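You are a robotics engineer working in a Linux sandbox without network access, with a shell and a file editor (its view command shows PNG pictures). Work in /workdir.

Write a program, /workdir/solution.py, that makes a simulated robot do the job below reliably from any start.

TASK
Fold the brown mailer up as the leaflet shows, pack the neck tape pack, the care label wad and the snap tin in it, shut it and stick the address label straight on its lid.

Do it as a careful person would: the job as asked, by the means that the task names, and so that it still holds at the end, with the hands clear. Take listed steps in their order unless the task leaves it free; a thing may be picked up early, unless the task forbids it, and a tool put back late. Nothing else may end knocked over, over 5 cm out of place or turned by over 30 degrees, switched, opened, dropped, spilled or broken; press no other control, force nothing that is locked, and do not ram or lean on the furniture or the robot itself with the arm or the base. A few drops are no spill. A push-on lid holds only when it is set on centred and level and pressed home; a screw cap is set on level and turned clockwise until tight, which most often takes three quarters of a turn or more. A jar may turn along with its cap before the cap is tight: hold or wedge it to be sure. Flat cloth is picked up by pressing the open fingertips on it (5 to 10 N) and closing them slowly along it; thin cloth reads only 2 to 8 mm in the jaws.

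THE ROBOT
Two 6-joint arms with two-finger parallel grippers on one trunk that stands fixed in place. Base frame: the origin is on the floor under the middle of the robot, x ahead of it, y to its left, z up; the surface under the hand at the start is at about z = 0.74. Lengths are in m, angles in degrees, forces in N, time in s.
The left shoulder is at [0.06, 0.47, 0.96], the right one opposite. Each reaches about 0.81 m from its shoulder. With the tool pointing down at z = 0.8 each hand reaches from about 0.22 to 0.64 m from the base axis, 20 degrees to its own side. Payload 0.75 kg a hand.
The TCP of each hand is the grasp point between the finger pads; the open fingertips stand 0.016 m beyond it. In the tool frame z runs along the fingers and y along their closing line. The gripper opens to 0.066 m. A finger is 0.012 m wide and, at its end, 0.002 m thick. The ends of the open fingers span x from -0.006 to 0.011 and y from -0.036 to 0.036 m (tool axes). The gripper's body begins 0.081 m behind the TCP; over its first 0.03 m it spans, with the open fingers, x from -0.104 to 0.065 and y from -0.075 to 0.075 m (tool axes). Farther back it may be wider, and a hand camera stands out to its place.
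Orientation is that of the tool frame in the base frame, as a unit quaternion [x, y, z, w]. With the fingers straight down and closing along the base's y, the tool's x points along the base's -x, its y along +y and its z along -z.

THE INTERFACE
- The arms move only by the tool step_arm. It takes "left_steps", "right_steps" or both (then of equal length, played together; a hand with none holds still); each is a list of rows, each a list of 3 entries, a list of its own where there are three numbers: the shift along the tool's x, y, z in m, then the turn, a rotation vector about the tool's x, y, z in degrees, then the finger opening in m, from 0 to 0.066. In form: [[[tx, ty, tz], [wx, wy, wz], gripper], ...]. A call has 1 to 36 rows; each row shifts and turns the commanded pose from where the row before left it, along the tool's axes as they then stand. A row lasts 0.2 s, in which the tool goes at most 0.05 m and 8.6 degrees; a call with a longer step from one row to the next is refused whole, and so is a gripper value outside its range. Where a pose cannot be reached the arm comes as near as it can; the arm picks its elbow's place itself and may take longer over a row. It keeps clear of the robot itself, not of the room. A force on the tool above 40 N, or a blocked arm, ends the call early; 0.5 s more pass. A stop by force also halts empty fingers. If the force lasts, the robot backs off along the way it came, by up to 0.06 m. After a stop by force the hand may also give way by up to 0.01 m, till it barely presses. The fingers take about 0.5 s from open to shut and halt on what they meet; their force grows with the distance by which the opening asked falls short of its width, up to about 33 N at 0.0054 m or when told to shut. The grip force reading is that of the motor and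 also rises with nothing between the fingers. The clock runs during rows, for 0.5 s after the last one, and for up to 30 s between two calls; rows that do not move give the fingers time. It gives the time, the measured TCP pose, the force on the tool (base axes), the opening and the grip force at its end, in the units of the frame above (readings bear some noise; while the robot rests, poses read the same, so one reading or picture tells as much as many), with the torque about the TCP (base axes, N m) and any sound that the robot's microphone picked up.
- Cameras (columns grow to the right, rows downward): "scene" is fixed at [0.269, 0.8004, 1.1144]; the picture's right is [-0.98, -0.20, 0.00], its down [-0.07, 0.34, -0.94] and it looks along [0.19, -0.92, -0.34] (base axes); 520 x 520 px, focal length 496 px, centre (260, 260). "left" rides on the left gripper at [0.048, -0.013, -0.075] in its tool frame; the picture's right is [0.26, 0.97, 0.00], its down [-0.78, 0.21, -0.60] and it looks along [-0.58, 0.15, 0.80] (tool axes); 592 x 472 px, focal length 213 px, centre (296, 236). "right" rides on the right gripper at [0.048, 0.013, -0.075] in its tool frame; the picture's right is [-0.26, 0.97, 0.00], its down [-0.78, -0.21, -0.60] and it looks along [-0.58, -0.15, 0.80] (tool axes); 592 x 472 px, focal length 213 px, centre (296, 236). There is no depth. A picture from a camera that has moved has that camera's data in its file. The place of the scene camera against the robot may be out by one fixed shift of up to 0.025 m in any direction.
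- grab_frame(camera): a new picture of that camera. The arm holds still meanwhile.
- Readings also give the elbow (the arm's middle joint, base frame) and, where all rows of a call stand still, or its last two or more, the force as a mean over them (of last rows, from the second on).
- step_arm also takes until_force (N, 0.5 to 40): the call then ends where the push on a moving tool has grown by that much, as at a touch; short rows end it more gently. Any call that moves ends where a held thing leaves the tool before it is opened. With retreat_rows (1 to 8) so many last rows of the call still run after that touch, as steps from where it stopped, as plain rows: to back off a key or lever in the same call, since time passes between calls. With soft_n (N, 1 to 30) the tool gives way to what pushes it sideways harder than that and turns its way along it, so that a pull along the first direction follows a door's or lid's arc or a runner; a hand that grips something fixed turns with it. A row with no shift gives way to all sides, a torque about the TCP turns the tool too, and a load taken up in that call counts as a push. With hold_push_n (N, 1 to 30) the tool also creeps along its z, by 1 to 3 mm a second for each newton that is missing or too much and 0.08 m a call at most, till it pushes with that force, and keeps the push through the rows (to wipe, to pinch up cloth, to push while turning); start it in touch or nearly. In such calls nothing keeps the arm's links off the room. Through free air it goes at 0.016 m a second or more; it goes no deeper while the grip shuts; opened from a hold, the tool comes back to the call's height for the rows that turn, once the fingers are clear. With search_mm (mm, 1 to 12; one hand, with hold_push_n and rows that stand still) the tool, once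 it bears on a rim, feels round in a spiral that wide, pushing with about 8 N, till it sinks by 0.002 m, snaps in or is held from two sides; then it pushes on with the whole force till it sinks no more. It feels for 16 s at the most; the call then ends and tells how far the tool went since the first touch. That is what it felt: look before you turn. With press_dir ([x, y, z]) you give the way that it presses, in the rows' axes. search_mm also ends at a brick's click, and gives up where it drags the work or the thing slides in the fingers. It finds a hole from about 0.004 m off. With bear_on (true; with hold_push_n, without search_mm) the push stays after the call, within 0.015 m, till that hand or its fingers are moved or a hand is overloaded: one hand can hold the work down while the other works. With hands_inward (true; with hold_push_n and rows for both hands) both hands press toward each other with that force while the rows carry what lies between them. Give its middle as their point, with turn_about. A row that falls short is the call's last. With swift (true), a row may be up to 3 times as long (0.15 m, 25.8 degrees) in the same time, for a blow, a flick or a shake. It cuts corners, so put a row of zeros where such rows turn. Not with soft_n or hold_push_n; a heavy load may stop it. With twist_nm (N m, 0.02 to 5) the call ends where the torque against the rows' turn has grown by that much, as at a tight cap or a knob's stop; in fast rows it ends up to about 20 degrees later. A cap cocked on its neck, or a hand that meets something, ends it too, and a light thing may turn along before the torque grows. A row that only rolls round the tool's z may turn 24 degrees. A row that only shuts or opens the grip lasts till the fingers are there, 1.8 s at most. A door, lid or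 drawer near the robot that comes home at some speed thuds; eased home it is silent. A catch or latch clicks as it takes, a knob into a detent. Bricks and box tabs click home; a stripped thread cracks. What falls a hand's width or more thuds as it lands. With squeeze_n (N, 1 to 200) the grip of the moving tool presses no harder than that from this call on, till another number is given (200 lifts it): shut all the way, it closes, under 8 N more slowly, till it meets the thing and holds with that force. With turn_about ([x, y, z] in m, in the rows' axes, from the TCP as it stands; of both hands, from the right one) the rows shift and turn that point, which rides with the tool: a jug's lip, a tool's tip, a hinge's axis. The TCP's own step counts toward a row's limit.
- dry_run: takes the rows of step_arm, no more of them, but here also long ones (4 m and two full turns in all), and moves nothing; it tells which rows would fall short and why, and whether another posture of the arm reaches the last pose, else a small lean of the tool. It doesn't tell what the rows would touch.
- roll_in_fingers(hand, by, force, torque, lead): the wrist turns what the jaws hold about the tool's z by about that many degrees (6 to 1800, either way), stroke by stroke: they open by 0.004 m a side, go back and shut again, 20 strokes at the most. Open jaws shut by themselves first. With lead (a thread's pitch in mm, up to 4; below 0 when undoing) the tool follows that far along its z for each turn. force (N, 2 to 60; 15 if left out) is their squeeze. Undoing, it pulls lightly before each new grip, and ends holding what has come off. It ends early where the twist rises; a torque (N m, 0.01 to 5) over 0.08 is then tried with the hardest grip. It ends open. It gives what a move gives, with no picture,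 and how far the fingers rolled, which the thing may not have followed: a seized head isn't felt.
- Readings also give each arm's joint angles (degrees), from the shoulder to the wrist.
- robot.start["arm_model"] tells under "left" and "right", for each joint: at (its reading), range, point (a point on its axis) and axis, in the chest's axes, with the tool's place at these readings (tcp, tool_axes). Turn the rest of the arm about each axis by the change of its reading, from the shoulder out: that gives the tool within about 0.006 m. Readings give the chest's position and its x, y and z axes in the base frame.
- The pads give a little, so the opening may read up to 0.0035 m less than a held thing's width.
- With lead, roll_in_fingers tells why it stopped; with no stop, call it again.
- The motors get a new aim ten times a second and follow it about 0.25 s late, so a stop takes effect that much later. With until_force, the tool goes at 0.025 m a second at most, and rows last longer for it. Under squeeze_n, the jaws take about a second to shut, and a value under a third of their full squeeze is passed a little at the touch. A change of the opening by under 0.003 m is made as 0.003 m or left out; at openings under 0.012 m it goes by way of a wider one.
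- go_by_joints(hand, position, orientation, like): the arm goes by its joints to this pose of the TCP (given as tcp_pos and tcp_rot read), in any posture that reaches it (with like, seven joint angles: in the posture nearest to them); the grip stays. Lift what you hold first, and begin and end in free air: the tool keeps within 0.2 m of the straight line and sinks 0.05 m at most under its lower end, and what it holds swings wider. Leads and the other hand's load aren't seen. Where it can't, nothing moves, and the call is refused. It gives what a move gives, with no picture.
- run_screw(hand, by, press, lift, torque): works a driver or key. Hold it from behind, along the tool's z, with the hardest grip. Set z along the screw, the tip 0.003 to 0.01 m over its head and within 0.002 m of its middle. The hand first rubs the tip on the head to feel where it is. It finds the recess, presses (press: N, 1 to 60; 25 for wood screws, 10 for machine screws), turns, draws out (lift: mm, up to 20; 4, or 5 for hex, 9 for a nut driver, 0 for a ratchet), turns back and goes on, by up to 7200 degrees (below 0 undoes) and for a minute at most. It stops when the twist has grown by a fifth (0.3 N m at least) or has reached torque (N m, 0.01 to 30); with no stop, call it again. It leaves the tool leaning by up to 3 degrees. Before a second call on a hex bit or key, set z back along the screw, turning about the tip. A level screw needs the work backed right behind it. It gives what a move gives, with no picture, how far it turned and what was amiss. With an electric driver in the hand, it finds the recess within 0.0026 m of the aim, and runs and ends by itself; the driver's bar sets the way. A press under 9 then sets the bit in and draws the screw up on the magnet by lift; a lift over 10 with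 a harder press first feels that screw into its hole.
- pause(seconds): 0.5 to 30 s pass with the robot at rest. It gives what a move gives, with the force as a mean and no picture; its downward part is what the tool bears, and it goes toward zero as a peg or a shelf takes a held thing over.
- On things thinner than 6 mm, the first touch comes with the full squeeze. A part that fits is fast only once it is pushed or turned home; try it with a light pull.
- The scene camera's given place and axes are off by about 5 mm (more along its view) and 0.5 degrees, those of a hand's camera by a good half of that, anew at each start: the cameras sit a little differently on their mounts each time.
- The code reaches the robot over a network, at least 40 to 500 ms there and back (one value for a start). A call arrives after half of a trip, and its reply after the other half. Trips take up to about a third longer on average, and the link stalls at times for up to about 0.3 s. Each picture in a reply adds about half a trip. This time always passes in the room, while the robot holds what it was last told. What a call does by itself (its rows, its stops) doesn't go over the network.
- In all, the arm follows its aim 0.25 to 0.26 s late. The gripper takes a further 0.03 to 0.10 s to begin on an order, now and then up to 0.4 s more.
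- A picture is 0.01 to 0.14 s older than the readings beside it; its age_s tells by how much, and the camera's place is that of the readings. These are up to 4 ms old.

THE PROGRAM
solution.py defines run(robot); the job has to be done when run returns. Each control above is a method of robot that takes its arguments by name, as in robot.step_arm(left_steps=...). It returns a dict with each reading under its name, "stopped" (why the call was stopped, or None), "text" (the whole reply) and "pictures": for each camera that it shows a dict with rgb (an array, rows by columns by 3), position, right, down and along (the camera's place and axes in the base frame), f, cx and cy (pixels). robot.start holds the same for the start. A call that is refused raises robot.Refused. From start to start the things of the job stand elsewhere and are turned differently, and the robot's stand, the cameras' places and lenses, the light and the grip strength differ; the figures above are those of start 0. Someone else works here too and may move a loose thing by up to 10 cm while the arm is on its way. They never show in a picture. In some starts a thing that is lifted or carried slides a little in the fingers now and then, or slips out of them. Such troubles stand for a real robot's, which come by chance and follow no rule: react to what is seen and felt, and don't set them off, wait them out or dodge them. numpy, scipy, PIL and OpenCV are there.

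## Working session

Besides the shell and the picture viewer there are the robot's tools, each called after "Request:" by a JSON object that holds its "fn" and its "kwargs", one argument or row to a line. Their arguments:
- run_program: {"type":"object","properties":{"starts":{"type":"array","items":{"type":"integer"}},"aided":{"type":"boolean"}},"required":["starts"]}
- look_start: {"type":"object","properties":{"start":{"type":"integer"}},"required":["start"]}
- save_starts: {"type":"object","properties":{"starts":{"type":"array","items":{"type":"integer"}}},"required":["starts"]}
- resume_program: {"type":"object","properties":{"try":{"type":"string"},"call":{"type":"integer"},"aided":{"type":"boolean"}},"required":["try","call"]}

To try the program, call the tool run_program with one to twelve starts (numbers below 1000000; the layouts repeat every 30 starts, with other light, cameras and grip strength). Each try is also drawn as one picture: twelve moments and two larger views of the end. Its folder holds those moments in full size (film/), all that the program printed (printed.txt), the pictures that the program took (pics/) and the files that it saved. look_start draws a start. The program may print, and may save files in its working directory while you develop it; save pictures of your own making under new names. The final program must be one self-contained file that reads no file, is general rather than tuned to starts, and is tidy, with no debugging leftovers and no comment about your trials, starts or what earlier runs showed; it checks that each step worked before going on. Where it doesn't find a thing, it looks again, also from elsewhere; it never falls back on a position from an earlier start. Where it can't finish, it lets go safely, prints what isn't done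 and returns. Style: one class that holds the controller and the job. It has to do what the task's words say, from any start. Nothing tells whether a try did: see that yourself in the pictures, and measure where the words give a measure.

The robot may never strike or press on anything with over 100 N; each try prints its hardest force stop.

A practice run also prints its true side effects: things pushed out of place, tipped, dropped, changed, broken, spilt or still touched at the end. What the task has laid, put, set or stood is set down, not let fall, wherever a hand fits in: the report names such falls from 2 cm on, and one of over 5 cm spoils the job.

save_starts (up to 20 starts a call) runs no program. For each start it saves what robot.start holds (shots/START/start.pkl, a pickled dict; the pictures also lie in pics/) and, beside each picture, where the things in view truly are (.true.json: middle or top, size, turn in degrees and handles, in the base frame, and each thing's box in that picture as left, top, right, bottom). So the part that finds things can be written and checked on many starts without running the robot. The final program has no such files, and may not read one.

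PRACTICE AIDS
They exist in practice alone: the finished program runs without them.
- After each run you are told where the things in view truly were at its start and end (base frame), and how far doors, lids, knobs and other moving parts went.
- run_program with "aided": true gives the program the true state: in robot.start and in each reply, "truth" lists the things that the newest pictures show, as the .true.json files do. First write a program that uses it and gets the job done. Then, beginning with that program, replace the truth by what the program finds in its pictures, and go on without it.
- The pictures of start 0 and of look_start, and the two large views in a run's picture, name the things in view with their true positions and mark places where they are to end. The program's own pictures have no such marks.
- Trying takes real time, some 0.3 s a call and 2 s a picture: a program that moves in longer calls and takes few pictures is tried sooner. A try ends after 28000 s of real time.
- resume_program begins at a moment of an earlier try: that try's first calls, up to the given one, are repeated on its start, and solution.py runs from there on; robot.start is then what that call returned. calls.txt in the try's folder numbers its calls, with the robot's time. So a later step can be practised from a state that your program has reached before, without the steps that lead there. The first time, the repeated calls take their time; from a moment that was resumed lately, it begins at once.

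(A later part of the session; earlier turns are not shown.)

```bash
cd /workdir; cat src/b1_arm.py
```

```text
class MailerJob:
    def __init__(self, robot):
        self.robot = robot
        self.reading = robot.start
        self.rehearsal, self.elsewhere = None, []
        self.shoulder = {h: np.array(robot.start["arm_model"][h]["point"][1]) + robot.start["chest position"]
                         for h in HANDS}
        self.errors = {h: np.zeros(len(ARM_SPREAD)) for h in HANDS}
        self.mount, self.command, self.aim, self.planned = {}, {}, {}, {}
        self.slack = {h: np.zeros(6) for h in HANDS}
        self.trim = {h: np.zeros((2, 6)) for h in HANDS}
        for h in HANDS:
            p, turn = self.read_pose(h)
            picture = robot.start["pictures"][h]
            self.mount[h] = (turn.T @ (picture["position"] - p), turn.T @ self.given_axes(picture))
            self.take_over(h, OPEN)
        self.box = np.zeros(3)
        self.angles = dict.fromkeys(PANELS, 0.0)
        self.places, self.white, self.way_back = {}, {}, {}
        self.clicks, self.adrift, self.lid_pinch = 0, set(), LID_PINCH
        self.prepare_model()
        self.map_room()

    # ---------------------------------------------------------------- kinematics

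    def chain(self, hand, q):
        """Joint axes, points on them, and the TCP's place and axes for these joint angles."""
        s, shoulder = -SIDE[hand], self.shoulder[hand]
        waist = rz(s * q[0])
        upper = waist @ ry(q[1])
        fore = upper @ ry(q[2])
        elbow = shoulder + upper @ UPPER_ARM
        wrist = elbow + fore[:, 2] * FOREARM
        pitch = fore @ rz(s * q[3]) @ ry(q[4])
        turn = pitch @ rz(s * q[5])
        axes = np.array([s * UP, upper[:, 1], upper[:, 1], s * fore[:, 2], pitch[:, 1], s * turn[:, 2]])
        return axes, np.array([shoulder, shoulder, elbow, wrist, wrist, wrist]), wrist + turn[:, 2] * HAND, turn

    def solve(self, hand, p, turn, near=None):
        """Joint angles that put the TCP at one pose or many; out of reach the elbow comes out straight."""
        x, y, z = np.moveaxis(p - turn[..., 2] * HAND - self.shoulder[hand], -1, 0)
        upper, offset = np.linalg.norm(UPPER_ARM), np.arctan2(UPPER_ARM[0], UPPER_ARM[2])
        bend = np.arccos(np.clip((x * x + y * y + z * z - upper ** 2 - FOREARM ** 2) / (2 * upper * FOREARM), -1, 1))
        lean = np.arctan2(np.hypot(x, y), z) - np.arctan2(FOREARM * np.sin(bend), upper + FOREARM * np.cos(bend))
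        waist = np.arctan2(y, x)
        m = Rotation.from_euler("ZY", np.stack([waist, lean + bend], -1)).inv().as_matrix() @ turn
        wrist = [np.arctan2(m[..., 1, 2], m[..., 0, 2]), np.arccos(np.clip(m[..., 2, 2], -1, 1)),
                 np.arctan2(m[..., 2, 1], -m[..., 2, 0])]
        s = -SIDE[hand]
        q = np.degrees(np.stack([waist, lean - offset, bend + offset, *wrist], -1)) * (s, 1, 1, s, 1, s)
        if near is None:
            return q
        return min(q, wrap(q * (1, 1, 1, 1, -1, 1) + (0, 0, 0, 180, 0, 180)), key=lambda q: abs(wrap(q - near)).sum())

    def postures(self, hand, tips, turns):
        """About the joint readings at one pose of the fingertips or many."""
        q = self.solve(hand, tips - TIP * turns[..., 2], turns)
        return q - self.joint_errors(hand, np.median(q.reshape(-1, 6), 0), self.errors[hand])

    @staticmethod
    def ease(q):
        """How many degrees the arm keeps from its joint stops, a straight elbow and a straight wrist."""
        return np.minimum(q - EASY[:, 0], EASY[:, 1] - q).min(-1)

    def load(self, hand, q):
        """The torque that the arm's own weight puts on each joint."""
        axes, points, _, turn = self.chain(hand, q)
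        masses = ((1, 0.8, 0.25 * points[1] + 0.75 * points[2]), (2, 0.75, (points[2] + points[3]) / 2),
                  (4, 0.75, points[3] + 0.085 * turn[:, 2]))
        torque = np.zeros(6)
        for last, mass, middle in masses:
            arm = middle - points
            torque[:last + 1] += (9.8 * mass * (arm[:, 0] * axes[:, 1] - arm[:, 1] * axes[:, 0]))[:last + 1]
        return torque

    def joint_errors(self, hand, q, errors):
        torque = self.load(hand, q)
        shift = errors[:6].copy()
        shift[1:5] += errors[6:10] * torque[1:5]
        shift[3:5] += errors[10:12] * np.tanh(torque[3:5] / 0.05)
        return shift

    def true_pose(self, hand, q, errors=None):
        """Where the TCP truly is at these joint readings."""
        errors = self.errors[hand] if errors is None else errors
        p, turn = self.chain(hand, q + self.joint_errors(hand, q, errors))[2:]
        tilt = rot([*errors[21:23], 0])
        return self.shoulder[hand] + errors[18:21] + tilt @ (p - self.shoulder[hand]), tilt @ turn

    def joints_for(self, hand, tip, turn, near=None):
        """The joint readings at which the fingertips truly stand there, or None. Just out of reach the tool leans."""
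        errors = self.errors[hand]
        back = rot([*errors[21:23], 0]).T
        tip, turn = back @ (tip - self.shoulder[hand] - errors[18:21]), back @ turn
        for lean in range(15):
            leant = rot(lean * unit(np.cross(turn[:, 2], tip))) @ turn
            q = self.solve(hand, self.shoulder[hand] + tip - TIP * leant[:, 2], leant, near)
            q = q - self.joint_errors(hand, q, errors)
            if np.all((q > RANGES[:, 0]) & (q < RANGES[:, 1])):
                return q
        return None

    def read_pose(self, hand):
        turn = Rotation.from_quat(self.reading[f"{hand}_tcp_rot"]).as_matrix()
        return np.array(self.reading[f"{hand}_tcp_pos"]), turn

    def joints(self, hand):
        coarse = np.delete(self.reading[f"{hand}_joint angles"], 2)
        fine = self.solve(hand, *self.read_pose(hand), coarse)
        return coarse if abs(fine - coarse).max() > 1 else (fine + coarse) / 2

    def tip(self, hand):
        """The true place of the fingertips and the tool's axes."""
        if self.rehearsal is not None:
            return self.aim[hand][:2]
        p, turn = self.true_pose(hand, self.joints(hand))
        return p + TIP * turn[:, 2], turn

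    # ---------------------------------------------------------------- motion

    def send(self, rows, **options):
        if self.rehearsal is None:
            self.reading = self.robot.step_arm(**{f"{hand}_steps": steps for hand, steps in rows.items()}, **options)
            self.clicks += self.reading["text"].count("click")

    def take_over(self, hand, gap):
        """Carries on from the measured pose, which is what the robot commands after a stop."""
        self.command[hand] = self.read_pose(hand)
        self.aim[hand] = Aim(*self.tip(hand), gap)
        self.planned[hand] = self.joints(hand)

    def pin_command(self, hand, p, turn, like):
        """Goes by the joints to a commanded pose in free air. After a stop, this is the only way to know it again."""
        self.reading = self.robot.go_by_joints(hand=hand, position=p.tolist(), like=np.insert(like, 2, 0).tolist(),
                                               orientation=Rotation.from_matrix(turn).as_quat().tolist())
        if self.reading["stopped"]:
            return self.after_stop([hand])
        self.take_over(hand, self.aim[hand].gap)
        self.command[hand], self.adrift = (p, turn), self.adrift - {hand}

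    def jump(self, hand, tip, turn, near=None):
        q = self.joints_for(hand, tip, turn, near)
        self.check(q is not None, f"the {hand} hand cannot reach {np.round(tip, 3)}")
        self.pin_command(hand, *self.chain(hand, q)[2:], q)

    def lead(self, hand, q, slack):
        """How far the command has to lead each joint against its friction and sag."""
        torque = self.load(hand, q)
        friction = np.array([0.19, 0.5 + 0.08 * abs(torque[1]), 0.45, 0.18, 0.27, 0.17])
        sag = np.array([0, 0.2, 0.17, 0, 0.1, 0]) + np.array([0, 0.17, 0, 0.8, 0.55, 0]) * torque
        share = (slack + 1) / 2
        return slack * friction - sag + (1 - share) * self.trim[hand][0] + share * self.trim[hand][1]

    def give(self, hand, q, aim):
        """How far the command has to lie beyond each joint for the fingertips to push as the aim asks."""
        axes, points = self.chain(hand, q)[:2]
        return np.cross(axes, aim.p - points) @ np.asarray(aim.push) / STIFFNESS

    def rows_to(self, hand, aims, gently=False):
        """Rows of step_arm that take the hand through these aims, one row each. Gently, the lead changes sides slowly."""
        poses, q, slack, most = [], self.planned[hand], self.slack[hand], 0.25 if gently else 2
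        wanted = q + self.give(hand, q, self.aim[hand])
        for aim in aims:
            before, q = q, self.joints_for(hand, aim.p, aim.turn, q)
            if q is None or abs(q - before).max() > 75:
                raise Setback(f"the {hand} hand cannot reach {np.round(aim.p, 3)}")
            before, wanted = wanted, q + self.give(hand, q, aim)
            slack = np.clip(slack + np.clip((wanted - before) / 0.08, -most, most), -1, 1)
            poses.append((*self.chain(hand, wanted + self.lead(hand, q, slack))[2:], aim.gap))
        rows, (p, turn) = [], self.command[hand]
        for goal, axes, gap in poses:
            shift, spin = turn.T @ (goal - p), rotvec(turn.T @ axes)
            scale = max(1.0, np.linalg.norm(shift) / 0.049, np.linalg.norm(spin) / 8.5)
            rows.append([(shift / scale).tolist(), (spin / scale).tolist(), float(gap)])
            p, turn = p + turn @ shift / scale, turn @ rot(spin / scale)
        return rows, (p, turn), q, slack

    def move(self, paths, speed=0.12, spin=35.0, wait=0, free=True, gently=False, **options):
        """Takes the hands through their aims together, in straight lines. Returns False after a stop.

        Springy card between the fingers can look like a lost load, so the hands go on after such a stop."""
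        paths = {h: [path] if isinstance(path, Aim) else list(path) for h, path in paths.items()}
        steps, last = {h: [] for h in paths}, {h: self.aim[h] for h in paths}
        for i in range(max(map(len, paths.values()))):
            goals = {h: path[min(i, len(path) - 1)] for h, path in paths.items()}
            turns = {h: rotvec(last[h].turn.T @ goals[h].turn) for h in paths}
            count = max(max(np.linalg.norm(goals[h].p - last[h].p) / speed, np.linalg.norm(turns[h]) / spin,
                            np.linalg.norm(np.subtract(goals[h].push, last[h].push)) / (5 if gently else 25)) for h in paths)
            count = max(1, int(np.ceil(count / ROW_TIME - 1e-6)))
            for h, goal in goals.items():
                a, gap = last[h], last[h].gap if goal.gap is None else goal.gap
                steps[h] += [Aim(a.p + (goal.p - a.p) * t, a.turn @ rot(turns[h] * t), gap,
                                 np.add(a.push, np.subtract(goal.push, a.push) * t))
                             for t in np.arange(1, count + 1) / count]
                last[h] = steps[h][-1]
        if self.rehearsal is not None:
            self.rehearsal += [(h, aim) for h in paths for aim in steps[h][::-3]]
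            self.aim.update(last)
            return True
        for h in paths:
            steps[h] += [last[h]] * wait
            self.rows_to(h, steps[h])
        first = 0
        while first < max(map(len, steps.values())):
            plans = {h: self.rows_to(h, steps[h][first:first + 36], gently) for h in paths}
            self.send({h: plan[0] for h, plan in plans.items()}, **options)
            for h, (rows, self.command[h], self.planned[h], self.slack[h]) in plans.items():
                self.aim[h] = steps[h][first + len(rows) - 1]
            if not self.reading["stopped"]:
                first += 36
                continue
            row = re.search(r"row (\d+).*left the tool", self.reading["stopped"])
            self.after_stop(paths)
            if not row:
                return False
            first = min(first + int(row[1]), max(map(len, steps.values())) - 1)
        if free:
            for h in paths:
                self.learn_friction(h, 0.4)
        return True

    def after_stop(self, moving):
        """A stop makes both hands' commands their measured poses. A hand that was not moving takes up its aim again."""
        aims, self.adrift = dict(self.aim), set(HANDS)
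        for h in HANDS:
            self.take_over(h, aims[h].gap)
        for h in set(HANDS) - set(moving):
            with suppress(Setback):
                rows, self.command[h], self.planned[h], self.slack[h] = self.rows_to(h, [aims[h]] * 2)
                self.send({h: rows})
                self.aim[h] = aims[h]

    def learn_friction(self, hand, gain):
        miss = self.planned[hand] - self.joints(hand)
        for row, way in enumerate((-1, 1)):
            driven = self.slack[hand] * way > 0.99
            self.trim[hand][row] = np.clip(self.trim[hand][row] + gain * miss * driven, -1.0, 1.0)

    def settle(self, *hands, within=0.0012, tries=3):
        """Nudges the joints until the fingertips stand at their aims."""
        for _ in range(tries):
            off = [h for h in hands if np.linalg.norm(self.tip(h)[0] - self.aim[h].p) > within]
            if not off:
                return
            for h in off:
                self.learn_friction(h, 0.5)
                self.planned[h] = self.joints(h)
            self.move({h: self.aim[h] for h in off}, wait=1)

    def relax(self, hand):
        """Takes the lead against friction out of the command, so that the joints do not creep."""
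        if self.rehearsal is None:
            self.slack[hand] = np.zeros(6)
            rows, self.command[hand] = self.rows_to(hand, [self.aim[hand]])[:2]
            self.send({hand: rows})

    def grip(self, hand, gap, wait=2, **options):
        """Works the fingers alone and returns the opening that they reach (both in millimetres)."""
        gap = gap / 1000
        self.aim[hand] = self.aim[hand]._replace(gap=gap)
        self.send({hand: [[[0, 0, 0], [0, 0, 0], gap]] * wait}, **options)
        if self.reading["stopped"] and self.rehearsal is None:
            self.after_stop([hand])
        return 1000 * self.reading[f"{hand}_finger_gap"]
```

```bash
cd /workdir; cat src/c_see.py
```

```text
    # ---------------------------------------------------------------- the mailer's shape

    def prepare_model(self):
        """Sample points along all panel edges, and a map of which panel covers each place of the blank."""
        self.cover = np.zeros((1000, 1000), np.uint8)
        points, normals, owners = [], [], []
        outlines = [(i, panel.outline, 1) for i, panel in enumerate(PANELS.values())] + [(0, s, -1) for s in SLOTS]
        for index, outline, way in outlines:
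            corners = np.round((outline[:, ::-1] * 2000 + (500, 300)) * 16).astype(np.int32)
            cv2.fillPoly(self.cover, [corners], index + 1 if way > 0 else 0, shift=4)
            way *= np.sign(cv2.contourArea(outline.astype(np.float32), True))
            for a, b in zip(outline, np.roll(outline, -1, 0)):
                length = np.linalg.norm(b - a)
                if length > 0.006:
                    along = (b - a) / length
                    for x in np.linspace(0.002, length - 0.002, int(length / 0.003)):
                        points.append([*(a + along * x), CARD / 2])
                        normals.append([way * along[1], -way * along[0], 0])
                        owners.append(index)
        self.edge = (np.array(points), np.array(normals), np.array(owners))
        cells = np.argwhere(self.cover[::14, ::14]) * 14
        inside = np.c_[(cells - (300, 500)) / 2000, np.full(len(cells), CARD / 2)]
        self.face = (np.vstack([inside, points[::2]]), np.r_[self.cover[tuple(cells.T)] - 1, owners[::2]])

    @staticmethod
    def folded(angles, box=None):
        """For each panel the rotation and shift that take the flat blank's points to the box frame (or the room)."""
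        frames = {}
        for name, panel in PANELS.items():
            if panel.parent is None:
                tilt, heel = ry(angles.get("floor", 0.0)), PANELS["back"].hinge
                shift = heel - tilt @ heel + UP * angles.get("lift", 0.0) / 1000
                frames[name] = (tilt, shift) if box is None else (rz(box[2]) @ tilt, rz(box[2]) @ shift + (*box[:2], TABLE))
                continue
            turn, shift = frames[panel.parent]
            fold = rot(np.array([panel.out[1], -panel.out[0], 0]) * angles.get(name, 0.0))
            frames[name] = (turn @ fold, shift + turn @ (panel.hinge - fold @ panel.hinge))
        return frames

    def depth_of_card(self, frames, eye, rays):
        """How far along each ray the nearest panel lies (inf where there is none), and which it is."""
        nearest, which = np.full(len(rays), np.inf), np.full(len(rays), -1)
        for index, (turn, shift) in enumerate(frames.values()):
            start, way = turn.T @ (eye - shift), rays @ turn
            for height in (0.0, CARD):
                reach = (height - start[2]) / np.where(abs(way[:, 2]) < 1e-6, 1e-6, way[:, 2])
                cell = np.clip((start[:2] + way[:, :2] * reach[:, None]) * 2000 + (300.5, 500.5), 0, 999).astype(int)
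                hit = (self.cover[cell[:, 0], cell[:, 1]] == index + 1) & (reach > 0) & (reach < nearest)
                nearest[hit], which[hit] = reach[hit], index
        return nearest, which

    def to_box(self, point):
        return (point - np.array([*self.box[:2], TABLE])) @ rz(self.box[2])

    # ---------------------------------------------------------------- pictures

    @staticmethod
    def given_axes(picture):
        return Rotation.from_matrix(np.stack([picture[k] for k in ("right", "down", "along")], 1)).as_matrix()

    def camera_pose(self, view, errors=None):
        hand = view["camera"]
        if hand == "scene":  #D
            return view["position"], self.given_axes(view)  #D
        errors = self.errors[hand] if errors is None else errors
        p, turn = self.true_pose(hand, view["q"], errors)
        place, axes = self.mount[hand]
        return p + turn @ (place + errors[12:15]), turn @ rot(errors[15:18]) @ axes

    def look(self, camera):
        """A new picture with the camera's true pose and the layers that the fits need."""
        view = dict(self.robot.grab_frame(camera=camera)["pictures"][camera], camera=camera)
        if camera in HANDS:
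            place, axes = self.mount[camera]
            turn = self.given_axes(view) @ axes.T
            view["q"] = self.solve(camera, view["position"] - turn @ place, turn, self.joints(camera))
            view["gap"] = self.reading[f"{camera}_finger_gap"]
        view["pose"] = self.camera_pose(view)
        return self.with_layers(view)

    @staticmethod
    def with_layers(view):
        rgb = cv2.GaussianBlur(view["rgb"].astype(np.float32), (0, 0), 0.7)
        dark = cv2.morphologyEx((rgb.max(-1) < 60).astype(np.uint8), cv2.MORPH_OPEN, np.ones((7, 7), np.uint8))
        view.update(blue=rgb[..., 2], brown=(rgb[..., 0] - rgb[..., 2]) / (rgb.sum(-1) + 30),
                    dark=cv2.dilate(dark, np.ones((7, 7), np.uint8)))
        grey = np.percentile(view["brown"][view["dark"] == 0], 15) if (view["dark"] == 0).any() else 0.0
        view["card"] = np.clip((view["brown"] - grey - 0.085) / 0.03, -1, 1) * (view["dark"] == 0)
        return view

    @staticmethod
    def project(view, points, pose=None):
        """Pixels (column, row) and depth of points in the room."""
        eye, axes = pose or view["pose"]
        local = (points - eye) @ axes
        pixels = view["f"] * local[..., :2] / np.maximum(local[..., 2:], 1e-3) + (view["cx"] - 0.5, view["cy"] - 0.5)
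        return pixels, local[..., 2]

    @staticmethod
    def rays(view, pixels, pose=None):
        flat = (np.asarray(pixels, float) - (view["cx"] - 0.5, view["cy"] - 0.5)) / view["f"]
        return unit(np.concatenate([flat, np.ones_like(flat[..., :1])], -1) @ (pose or view["pose"])[1].T)

    @staticmethod
    def sample(layer, pixels, order=1):
        return map_coordinates(layer, [pixels[..., 1], pixels[..., 0]], order=order, mode="nearest")

    def in_sight(self, view, pixels, depth, margin=3):
        rows, columns = view["dark"].shape
        return (depth > 0.02) & np.all((pixels > margin) & (pixels < (columns - margin - 1, rows - margin - 1)), -1)

    def place_points(self, frames, points, owners):
        turns, shifts = (np.array(part) for part in zip(*frames.values()))
        return np.einsum("nij,nj->ni", turns[owners], points) + shifts[owners]

    def match_outline(self, view, frames, radius, pose=None):
        """Finds the card's outline against its background within so many pixels of where the model has it."""
        pose = pose or view["pose"]
        points, normals, owners = self.edge

        def seen(flat):
            return self.project(view, self.place_points(frames, flat, owners), pose)

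        pixels, depth = seen(points)
        across = unit(seen(points + np.cross(normals, UP) * 1e-4)[0] - pixels)[:, ::-1] * (-1, 1)
        across *= np.sign(((seen(points + normals * 1e-4)[0] - pixels) * across).sum(1))[:, None]
        points = points + np.sign(((seen(points + UP * 1e-4)[0] - pixels) * across).sum(1))[:, None] * UP * CARD / 2
        pixels, depth = seen(points)
        keep = self.in_sight(view, pixels, depth)
        for gap in (1.2, 3.0):
            beside = self.rays(view, pixels + across * gap, pose)
            keep &= np.isinf(self.depth_of_card(frames, pose[0], beside)[0])
        points, owners, pixels, across = points[keep], owners[keep], pixels[keep], across[keep]
        steps = np.arange(-radius - 3, radius + 3.01, 0.5)
        line = pixels[:, None] + across[:, None] * steps[:, None]
        blue, brown, dark = self.sample(view["blue"], line), self.sample(view["brown"], line), self.sample(view["dark"], line, 0)
        slope, steps = blue[:, 7:-5] - blue[:, 5:-7], steps[6:-6]
        fading = np.maximum(brown[:, :-12] - brown[:, 12:], brown[:, 2:-10] - brown[:, 8:-4])
        score = slope * (fading > 0.04) * (dark[:, 6:-6] == 0) * (1 - 0.3 * abs(steps) / radius)
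        each, best = np.arange(len(score)), score.argmax(1)
        found = (score[each, best] > 4) & (best > 0) & (best < len(steps) - 1)
        best = np.clip(best, 1, len(steps) - 2)
        a, b, c = (slope[each, best + k] for k in (-1, 0, 1))
        offset = steps[best] + 0.5 * np.clip(0.5 * (a - c) / np.minimum(a - 2 * b + c, -1e-6), -1, 1)
        share = found.sum() / (10 + (dark.max(1) == 0).sum())
        return points[found], owners[found], (pixels + across * offset[:, None])[found], across[found], share

    @staticmethod
    def adjust(misfit, x, spread, noise=None, rounds=3, prior=None):
        """Gauss-Newton with a prior; with a noise level the misfits are weighed robustly. Gives x and its information."""
        prior = np.zeros(len(x)) if prior is None else prior
        for _ in range(rounds):
            r = misfit(x)
            slopes = np.stack([(misfit(x + step) - r) / 0.01 for step in np.diag(spread * 0.01)], 1)
            weight = np.ones(len(r)) if noise is None else 1 / (1 + (r / noise) ** 2) / (2 * noise) ** 2
            information = slopes.T @ (slopes * weight[:, None]) + np.eye(len(x))
            x = x - spread * np.linalg.solve(information, slopes.T @ (weight * r) + (x - prior) / spread)
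        return x, information / np.outer(spread, spread)

    @staticmethod
    def climb(score, x, steps):
        """The nearby x with the best score, found by ever smaller steps."""
        best = score(x)
        for scale in (1, 0.5, 0.25):
            for _ in range(12):
                tried = x + np.vstack([np.diag(steps), -np.diag(steps)]) * scale
                scores = [score(y) for y in tried]
                if max(scores) <= best:
                    break
                x, best = tried[np.argmax(scores)], max(scores)
        return x

    def fit_camera(self, view, roughly):
        """The camera's pose as the mailer's outline tells it, with its information, or None."""
        frames, (eye, axes) = self.folded(self.angles, self.box), self.camera_pose(view)
        spread = np.repeat((0.01, 3.0), 3)

        def at(y):
            return eye + y[:3], rot(y[3:]) @ axes

        x = np.zeros(6)
        if roughly:
            x = self.climb(lambda y: self.agreement([{**view, "pose": at(y)}], self.angles, self.box)
                           - 150 * ((y / spread) ** 2).sum(), x, spread * 0.7)
        for radius in (14, 9, 6, 4, 3, 2):
            points, owners, pixels, across, share = self.match_outline(view, frames, radius, at(x))
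            if len(points) < 60:
                return None
            placed = self.place_points(frames, points, owners)

            def misfit(y):
                return ((self.project(view, placed, at(y))[0] - pixels) * across).sum(1)

            x, information = self.adjust(misfit, x, spread, radius / 4, 4)
        view["share"] = share, np.median(abs(misfit(x)))  #D
        return (*at(x), information) if share > 0.65 and np.median(abs(misfit(x))) < 0.5 else None

    def fit_mailer(self, views, names=(), radii=(20, 12, 6, 3, 2)):
        """Refines the mailer's place and the named folds from its outline. Returns how much of the outline fits."""
        start = np.r_[self.box, [self.angles[n] for n in names]]
        spread = np.r_[0.004, 0.004, 1.6, np.full(len(names), 10.0)]
        x = start.copy()

        def frames_at(y):
            return self.folded({**self.angles, **dict(zip(names, y[3:]))}, y[:3])

        for radius in radii:
            matches = [self.match_outline(view, frames_at(x), radius) for view in views]

            def misfit(y):
                frames = frames_at(y)
                return np.concatenate([((self.project(view, self.place_points(frames, points, owners))[0] - pixels)
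                                        * across).sum(1) for view, (points, owners, pixels, across, _) in zip(views, matches)])

            x = self.adjust(misfit, x, spread, max(radius / 4, 0.7), prior=start)[0]
        self.box = x[:3]
        self.angles.update(zip(names, x[3:]))
        return max(match[-1] for match in matches)

    def silhouette(self, view, frames, names=PANELS):
        """Which pixels these panels cover."""
        eye, axes = view["pose"]
        mask = np.zeros(view["dark"].shape, np.uint8)
        for name in names:
            turn, shift = frames[name]
            outline = PANELS[name].outline
            local = (np.c_[outline, np.full(len(outline), CARD / 2)] @ turn.T + shift - eye) @ axes
            corners = []
            for a, b in zip(local, np.roll(local, -1, 0)):
                if a[2] > NEAR:
                    corners.append(a)
                if (a[2] > NEAR) != (b[2] > NEAR):
                    corners.append(a + (b - a) * (NEAR - a[2]) / (b[2] - a[2]))
            if corners:
                corners = np.array(corners)
                pixels = view["f"] * corners[:, :2] / corners[:, 2:] + (view["cx"] - 0.5, view["cy"] - 0.5)
                cv2.fillPoly(mask, [np.round(pixels * 4).astype(np.int32)], 1, shift=2)
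        return mask

    def agreement(self, views, angles, box):
        """Brown pixels less other pixels under the mailer's silhouette."""
        frames = self.folded(angles, box)
        return sum(float(view["card"][self.silhouette(view, frames) > 0].sum()) for view in views)

    def seek_mailer(self, views):
        """Rough place of the mailer from its silhouette, when it is not where it was."""
        def score(box):
            return self.agreement(views, self.angles, box)

        grid = np.stack(np.meshgrid(*[np.arange(-2, 3)] * 3), -1).reshape(-1, 3) * (0.045, 0.045, 15)
        best = sorted(self.box + grid, key=score)[-4:]
        self.box = max((self.climb(score, box, (0.02, 0.02, 7)) for box in best), key=score)

    def scan_folds(self, views, ranges, step=5.0):
        """Rough folds from the silhouette: each named fold is tried over its range, twice round."""
        for name, (low, high) in list(ranges.items()) * min(2, len(ranges)):
            tried = np.arange(low, high + step / 2, step)
            scores = np.array([self.agreement(views, {**self.angles, name: angle}, self.box) for angle in tried])
            self.angles[name] = tried[np.argmax(scores - 3 * abs(tried - self.angles.get(name, 0.0)))]

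    # ---------------------------------------------------------------- finding the blank and calibrating on it

    def top_view(self, view, layer, corner, size, cell, height):
        """A layer of the picture as seen from above on a level plane, and where it is in sight."""
        x, y = np.meshgrid(corner[0] + cell * np.arange(size[0]), corner[1] + cell * np.arange(size[1]), indexing="ij")
        pixels, depth = self.project(view, np.stack([x, y, np.full_like(x, height)], -1))
        maps = np.clip(pixels, -10, 2000).astype(np.float32)
        return cv2.remap(layer, maps, None, cv2.INTER_LINEAR), self.in_sight(view, pixels, depth)

    def find_blank(self, views):
        """Rough place of the flat blank: where its shape covers the most brown and the least of the table."""
        corner, cell, evidence = np.array([-0.2, -0.8]), 0.004, np.zeros((320, 400), np.float32)
        for view in views:
            brown, seen = self.top_view(view, view["brown"], corner, evidence.shape, cell, TABLE + CARD)
            seen &= self.top_view(view, view["dark"], corner, evidence.shape, cell, TABLE + CARD)[0] == 0
            if seen[80:220, 100:300].sum() > 500:
                low, high = np.percentile(brown[80:220, 100:300][seen[80:220, 100:300]], (15, 97))
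                evidence += seen * np.clip((brown - (low + high) / 2) / max(high - low, 0.05) * 4, -1, 1)
        best = (-np.inf,)
        for yaw in range(-180, 180, 3):
            shape = np.zeros((161, 161), np.float32)
            for panel in PANELS.values():
                cv2.fillPoly(shape, [np.round((panel.outline @ rz(yaw)[:2, :2].T / cell + 80)[:, ::-1]).astype(np.int32)], 1)
            shape = 2 * shape - cv2.dilate(shape, np.ones((9, 9), np.uint8))
            _, score, _, (column, row) = cv2.minMaxLoc(cv2.matchTemplate(evidence, shape, cv2.TM_CCORR))
            best = max(best, (score / (shape > 0).sum(), *(corner + cell * (np.array([row, column]) + 80)), yaw))
        self.box = np.array(best[1:])
        return best[0] > 0.3 * len(views)

    def sight_on_blank(self, view, roughly):
        """Notes with the picture where the camera stood against the blank."""
        fit = self.fit_camera(view, roughly)
        if fit is None:
            return False
        back = np.kron(np.eye(2), rz(-self.box[2]))
        doubt = back @ np.linalg.inv(fit[2]) @ back.T + np.diag([0.0003] * 3 + [0.06] * 3) ** 2
        view["sighting"] = (self.to_box(fit[0]), rz(-self.box[2]) @ fit[1], np.linalg.inv(np.linalg.cholesky(doubt)))
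        return True

    def calibrate(self, views):
        """Solves for both arms' errors and the blank's place from the sightings. Returns each one's misfit."""
        n = len(ARM_SPREAD)
        known = {}

        def misfit(x):
            parts = []
            for index, view in enumerate(views):
                errors = x[:n] if view["camera"] == "left" else x[n:2 * n]
                key = (index, errors.tobytes())
                if key not in known:
                    known[key] = self.camera_pose(view, errors)
                eye, axes = known[key]
                place, turn, weight = view["sighting"]
                back = rz(-x[-1])
                skew = np.degrees(cv2.Rodrigues(back @ axes @ turn.T)[0].ravel())
                parts.append(weight @ np.r_[back @ (eye - (*x[-3:-1], TABLE)) - place, skew])
            return np.concatenate(parts)

        x = np.r_[self.errors["left"], self.errors["right"], self.box]
        spread = np.r_[ARM_SPREAD, ARM_SPREAD, 0.05, 0.05, 10]
        x = self.adjust(misfit, x, spread, rounds=2, prior=np.r_[np.zeros(2 * n), self.box])[0]
        self.errors, self.box = {"left": x[:n], "right": x[n:2 * n]}, x[-3:]
        for h in HANDS:
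            p, turn = self.true_pose(h, self.planned[h])
            self.aim[h] = self.aim[h]._replace(p=p + TIP * turn[:, 2], turn=turn)
        return np.linalg.norm(misfit(x).reshape(-1, 6), axis=1)
```

```bash
cd /workdir; cat src/b2_room.py; cat runs/120_start137/calls.txt | sed -n 120,175p | cut -c1-200
```

```text
    # ---------------------------------------------------------------- clearances

    def placed(self, aim, side, box=None):
        """An aim in the room, from one in the box frame that is written for work on the left side."""
        box, mirror = self.box if box is None else box, np.diag([1, side, 1])
        return moved(Aim(mirror @ aim.p, mirror @ aim.turn @ mirror, aim.gap, mirror @ aim.push), rz(box[2]), (*box[:2], TABLE))

    def play(self, hand, *aims, **options):
        """Takes a hand through aims in the box frame; they are written for the left hand and mirrored for the right."""
        return self.move({hand: [self.placed(aim, SIDE[hand]) for aim in aims]}, **options)

    def play_both(self, left, right, **options):
        return self.move({h: [self.placed(aim, SIDE[h]) for aim in aims] for h, aims in zip(HANDS, (left, right))},
                         **options)

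    def press_on(self, hand, aim, force=14, above=0.06):
        """Brings the fingers down on card at the aim's height and leaves them pressing. Returns the aim that they press at."""
        aim = shifted(aim, UP * (aim.p[2] - self.hull(aim, FINGER)[:, 2].min()))
        self.reach(hand, drawn_back(aim, above))
        self.play(hand, shifted(aim, UP * 0.004), speed=0.08)
        self.play(hand, pushing(aim, 0, 0, -force), speed=0.02, free=False, wait=1)
        self.relax(hand)
        return pushing(aim, 0, 0, -force)

    def let_up(self, *hands, back=0.06):
        self.move({h: pushing(shifted(self.aim[h], UP * 0.006), 0, 0, 0) for h in hands}, speed=0.02, free=False)
        self.move({h: drawn_back(self.aim[h], back) for h in hands})

    def riding(self, aim, panel, angles):
        """Where an aim on the flat blank goes with its panel."""
        return moved(aim, *self.folded(angles)[panel])

    def on_panel(self, hand, panel):
        """The aim on the flat blank that the hand has now, if it rides with this panel."""
        turn, shift = self.folded(self.angles, self.box)[panel]
        return self.placed(moved(self.aim[hand], turn.T, -turn.T @ shift - UP * TABLE), SIDE[hand], np.zeros(3))

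    @staticmethod
    def hull(aim, fingers=FINGER[FINGER[:, 2] < -0.025], body=GRIPPER_BODY):
        """Points on the gripper's hull, all but the ends of the fingers."""
        fingers = fingers + (0, aim.gap / 2, 0)
        return aim.p + np.vstack([fingers, fingers * (1, -1, 1), body]) @ aim.turn.T

    def card_points(self, angles, box=None):
        """Points all over the mailer when it is folded so."""
        return self.place_points(self.folded(angles, box), *self.face)

    def map_room(self):
        """Notes how far each place over the table is from the things that stand on it."""
        blocks = [(place, np.add(THINGS[name].size, (0, 0, 1000 * self.ground(name, place))))
                  for name, place in self.places.items()]
        if "label" in self.places:
            label = self.places["label"]
            blocks.append((label + rz(label[2])[:, 1] * FEEDER_BEHIND, FEEDER))
        x, y, z = (MAP_CORNER[i] + MAP_CELL * np.arange(MAP_CELLS[i]) for i in range(3))
        spots = np.stack(np.meshgrid(x, y, indexing="ij"), -1)
        loose = np.where((spots[..., 0] > SUNDRIES[0]) & (spots[..., 1] < SUNDRIES[1]), SUNDRIES[2], 0.0)
        for place, size in blocks:
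            inside = np.all(abs((spots - place[:2]) @ rz(place[2])[:2, :2]) < np.array(size[:2]) / 2000 + MAP_CELL / 2, -1)
            loose[inside] = np.maximum(loose[inside], TABLE + size[2] / 1000 + MAP_CELL / 2)
        fixed = np.where(spots[..., 0] < PLINTH[0], PLINTH[1], 0.0)
        fixed[(spots[..., 0] > LEAFLET[0]) & (abs(spots[..., 1]) < LEAFLET[1])] = np.inf
        self.distances = {}
        for things, heights in (("loose", loose), ("all", np.maximum(loose, fixed))):
            free = z > heights[..., None]
            self.distances[things] = (distance_transform_edt(free) - distance_transform_edt(~free)) * MAP_CELL

    def clearance(self, points, things="all"):
        """How far these points are from the things around the mailer; less than nothing inside them."""
        cells = np.moveaxis((points - MAP_CORNER) / MAP_CELL, -1, 0)
        return map_coordinates(self.distances[things], cells, order=1, mode="nearest")

    def comfort(self, hand, *aims):
        """The least margin that the arm has at these aims: degrees for its joints, millimetres for its gripper."""
        return min(min(self.ease(self.postures(hand, aim.p, aim.turn)), 1000 * self.clearance(self.hull(aim)).min())
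                   for aim in aims)

    def rehearse(self, stage):
        """Goes through a stage in thought. Gives the hands' aims in the box frame, and those at things elsewhere."""
        double, back = copy.copy(self), rz(-self.box[2])
        double.box, double.angles, double.rehearsal, double.elsewhere = np.zeros(3), dict(self.angles), [], []
        double.way_back = {}
        double.aim = {h: moved(aim, back, -back @ (*self.box[:2], 0)) for h, aim in self.aim.items()}
        stage(double)
        return double.rehearsal, double.elsewhere

    def best_place(self, stage):
        """Where the mailer should lie for a stage: within easy reach, clear of all else, and near to where it is."""
        (aims, elsewhere), whole = self.rehearse(stage), self.card_points(self.angles, np.zeros(3))
        grid = np.meshgrid(np.arange(0.26, 0.401, 0.01), np.arange(-0.16, 0.261, 0.02), np.arange(-45, 46, 5))
        places = np.vstack([self.box, np.stack(grid, -1).reshape(-1, 3)])
        card = thinned(whole)
        margins = {"card": 1000 * self.clearance(spread_out(card, places)).min(1)}
        keep = margins["card"] >= min(0, margins["card"][0])
        places, margins["card"] = places[keep], margins["card"][keep]
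        ways = [self.clearance(spread_out(card, self.box + t * (places - self.box))).min(1) for t in (0.2, 0.4, 0.6, 0.8)]
        margins["way"] = 1000 * np.min(ways, 0) + max(12, 12 - margins["card"][0])
        if elsewhere:
            gripper = cKDTree(np.vstack([self.hull(aim, FINGER[::3]) for aim in elsewhere]))
            spare = gripper.query(spread_out(thinned(whole, 0.025, np.inf), places), distance_upper_bound=0.06)[0]
            margins["spare"] = 1000 * spare.min(1, initial=0.06) - 20
        for hand in {hand for hand, _ in aims}:
            own = [aim for h, aim in aims if h == hand]
            hull = thinned(np.vstack([self.hull(aim, FINGER[::3]) for aim in own]))
            margins[f"{hand} room"] = 1000 * self.clearance(spread_out(hull, places)).min(1, initial=0.1)
            turns = Rotation.from_euler("z", places[:, 2:], degrees=True).as_matrix()[:, None] @ [aim.turn for aim in own]
            tips = spread_out(np.array([aim.p for aim in own]), places)
            q = self.postures(hand, tips.reshape(-1, 3), turns.reshape(-1, 3, 3)).reshape(len(places), -1, 6)
            prying = [np.hypot(*aim.push[:2]) > 7.5 for aim in own]
            margins[f"{hand} ease"] = self.ease(q).min(1)
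            margins[f"{hand} wrist"] = 3 * (q[:, prying, 4].min(1, initial=90) - PRYING_WRIST)
        cost = np.exp(-np.array(list(margins.values())) / 6).sum(0) + np.linalg.norm((places - self.box) * (1, 1, 0.003), axis=1)
        best = np.argmin(cost + 0.25 * (np.arange(len(cost)) > 0))
        self.margins = {k: int(v[best]) for k, v in margins.items()}  #D
        return places[best] if best else self.box

    def way_to(self, goal):
        """Places for the mailer to slide through to a goal, in a bow if it would else brush something."""
        card, t = thinned(self.card_points(self.angles, np.zeros(3)), 0.006), np.linspace(0, 1, 17)[1:, None]

        def way(bow):
            return self.box + t * (goal - self.box) + np.sqrt(4 * t * (1 - t)) * bow * (0.001, 0.001, 0.5)

        def cost(bow):
            points = spread_out(card, way(bow))
            room = np.array([self.clearance(points).min(1), self.clearance(points, "loose").min(1) - 0.008])
            return np.exp(-room / 0.005).sum(0).mean() + np.linalg.norm(bow) / 400

        sizes = (0, -10, 10, -20, 20)
        return way(min(map(np.array, product(sizes, sizes + (-35, 35, -50, 50), sizes)), key=cost))

    def travel(self, hand, goal, speed=0.24, wait=0):
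        """Goes to an aim in free air by turning the joints, swerving toward the resting place as far as needed."""
        if self.rehearsal is not None:
            self.aim[hand] = goal
            return self.move({hand: goal})
        if hand in self.adrift:
            with suppress(self.robot.Refused):
                self.pin_command(hand, *self.command[hand], self.planned[hand])
        rest = self.rest_aim(hand)
        if self.planned[hand][4] < 0:
            self.jump(hand, rest.p, rest.turn)
        first, last, home = self.planned[hand], *(self.joints_for(hand, aim.p, aim.turn) for aim in (goal, rest))
        self.check(last is not None, f"the {hand} hand cannot reach {np.round(goal.p, 3)}")
        things = cKDTree(np.vstack([self.card_points(self.angles, self.box), self.hull(self.aim[OTHER[hand]])]))

        def room(aim):
            hull = self.hull(aim, FINGER[::3])
            return min(things.query(hull, distance_upper_bound=0.04)[0].min(), self.clearance(hull).min() + 0.005,
                       hull[:, 2].min() - TABLE, 0.03)

        routes = []
        for pull in (0.0, 0.2, 0.4, 0.7, 1.0):
            corners = [first, *(q + pull * (home - q) * (1, 1, 1, 1, 1, 0.5) for q in (first, last)), last]
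            aims = []
            for a, b in zip(corners, corners[1:]):
                for q in np.linspace(a, b, int(np.ceil(max(abs(b - a) / (4, 4, 5, 7, 7, 7.5)))) + 1)[1:]:
                    p, turn = self.true_pose(hand, q)
                    aims.append(Aim(p + TIP * turn[:, 2], turn, goal.gap))
            routes.append((min(map(room, aims + [goal])), -pull, aims + [goal]))
            if routes[-1][0] > min(room(goal), room(self.aim[hand])) - 0.003:
                break
        return self.move({hand: max(routes, key=lambda route: route[:2])[2]}, speed=speed, spin=42, wait=wait)

    def reach(self, hand, aim, **options):
        return self.travel(hand, self.placed(aim, SIDE[hand]), **options)
120 274.1 s step_arm
121 275.7 s step_arm
122 276.1 s grab_frame
123 277.9 s step_arm
124 279.5 s step_arm
125 282.8 s step_arm
126 287.2 s step_arm
127 291.3 s step_arm
128 298.2 s step_arm
129 298.7 s grab_frame
130 299.4 s grab_frame
131 302.1 s step_arm
132 303.9 s step_arm
133 305.2 s step_arm
134 306.9 s step_arm
135 309.0 s step_arm
136 311.4 s step_arm
137 312.6 s step_arm
138 314.2 s step_arm
139 316.3 s step_arm
140 323.1 s step_arm
141 329.0 s step_arm
142 329.4 s grab_frame
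143 330.1 s grab_frame
144 334.9 s step_arm
145 336.6 s step_arm
146 338.2 s step_arm
147 339.5 s step_arm
148 344.1 s step_arm
149 346.1 s step_arm
150 347.4 s step_arm
151 348.6 s step_arm
152 352.9 s step_arm
153 354.6 s step_arm
154 356.2 s step_arm
155 359.1 s step_arm
156 363.7 s step_arm
157 364.1 s grab_frame
158 364.8 s grab_frame
159 368.8 s step_arm
160 370.7 s step_arm
161 372.5 s step_arm
162 373.6 s step_arm
163 380.0 s step_arm
164 382.2 s step_arm
165 383.6 s step_arm
166 385.3 s step_arm
167 385.9 s grab_frame
168 387.8 s step_arm
169 389.4 s step_arm
170 392.6 s step_arm
171 396.8 s step_arm
172 401.0 s step_arm
173 408.8 s step_arm
174 409.3 s grab_frame
175 410.1 s grab_frame
```

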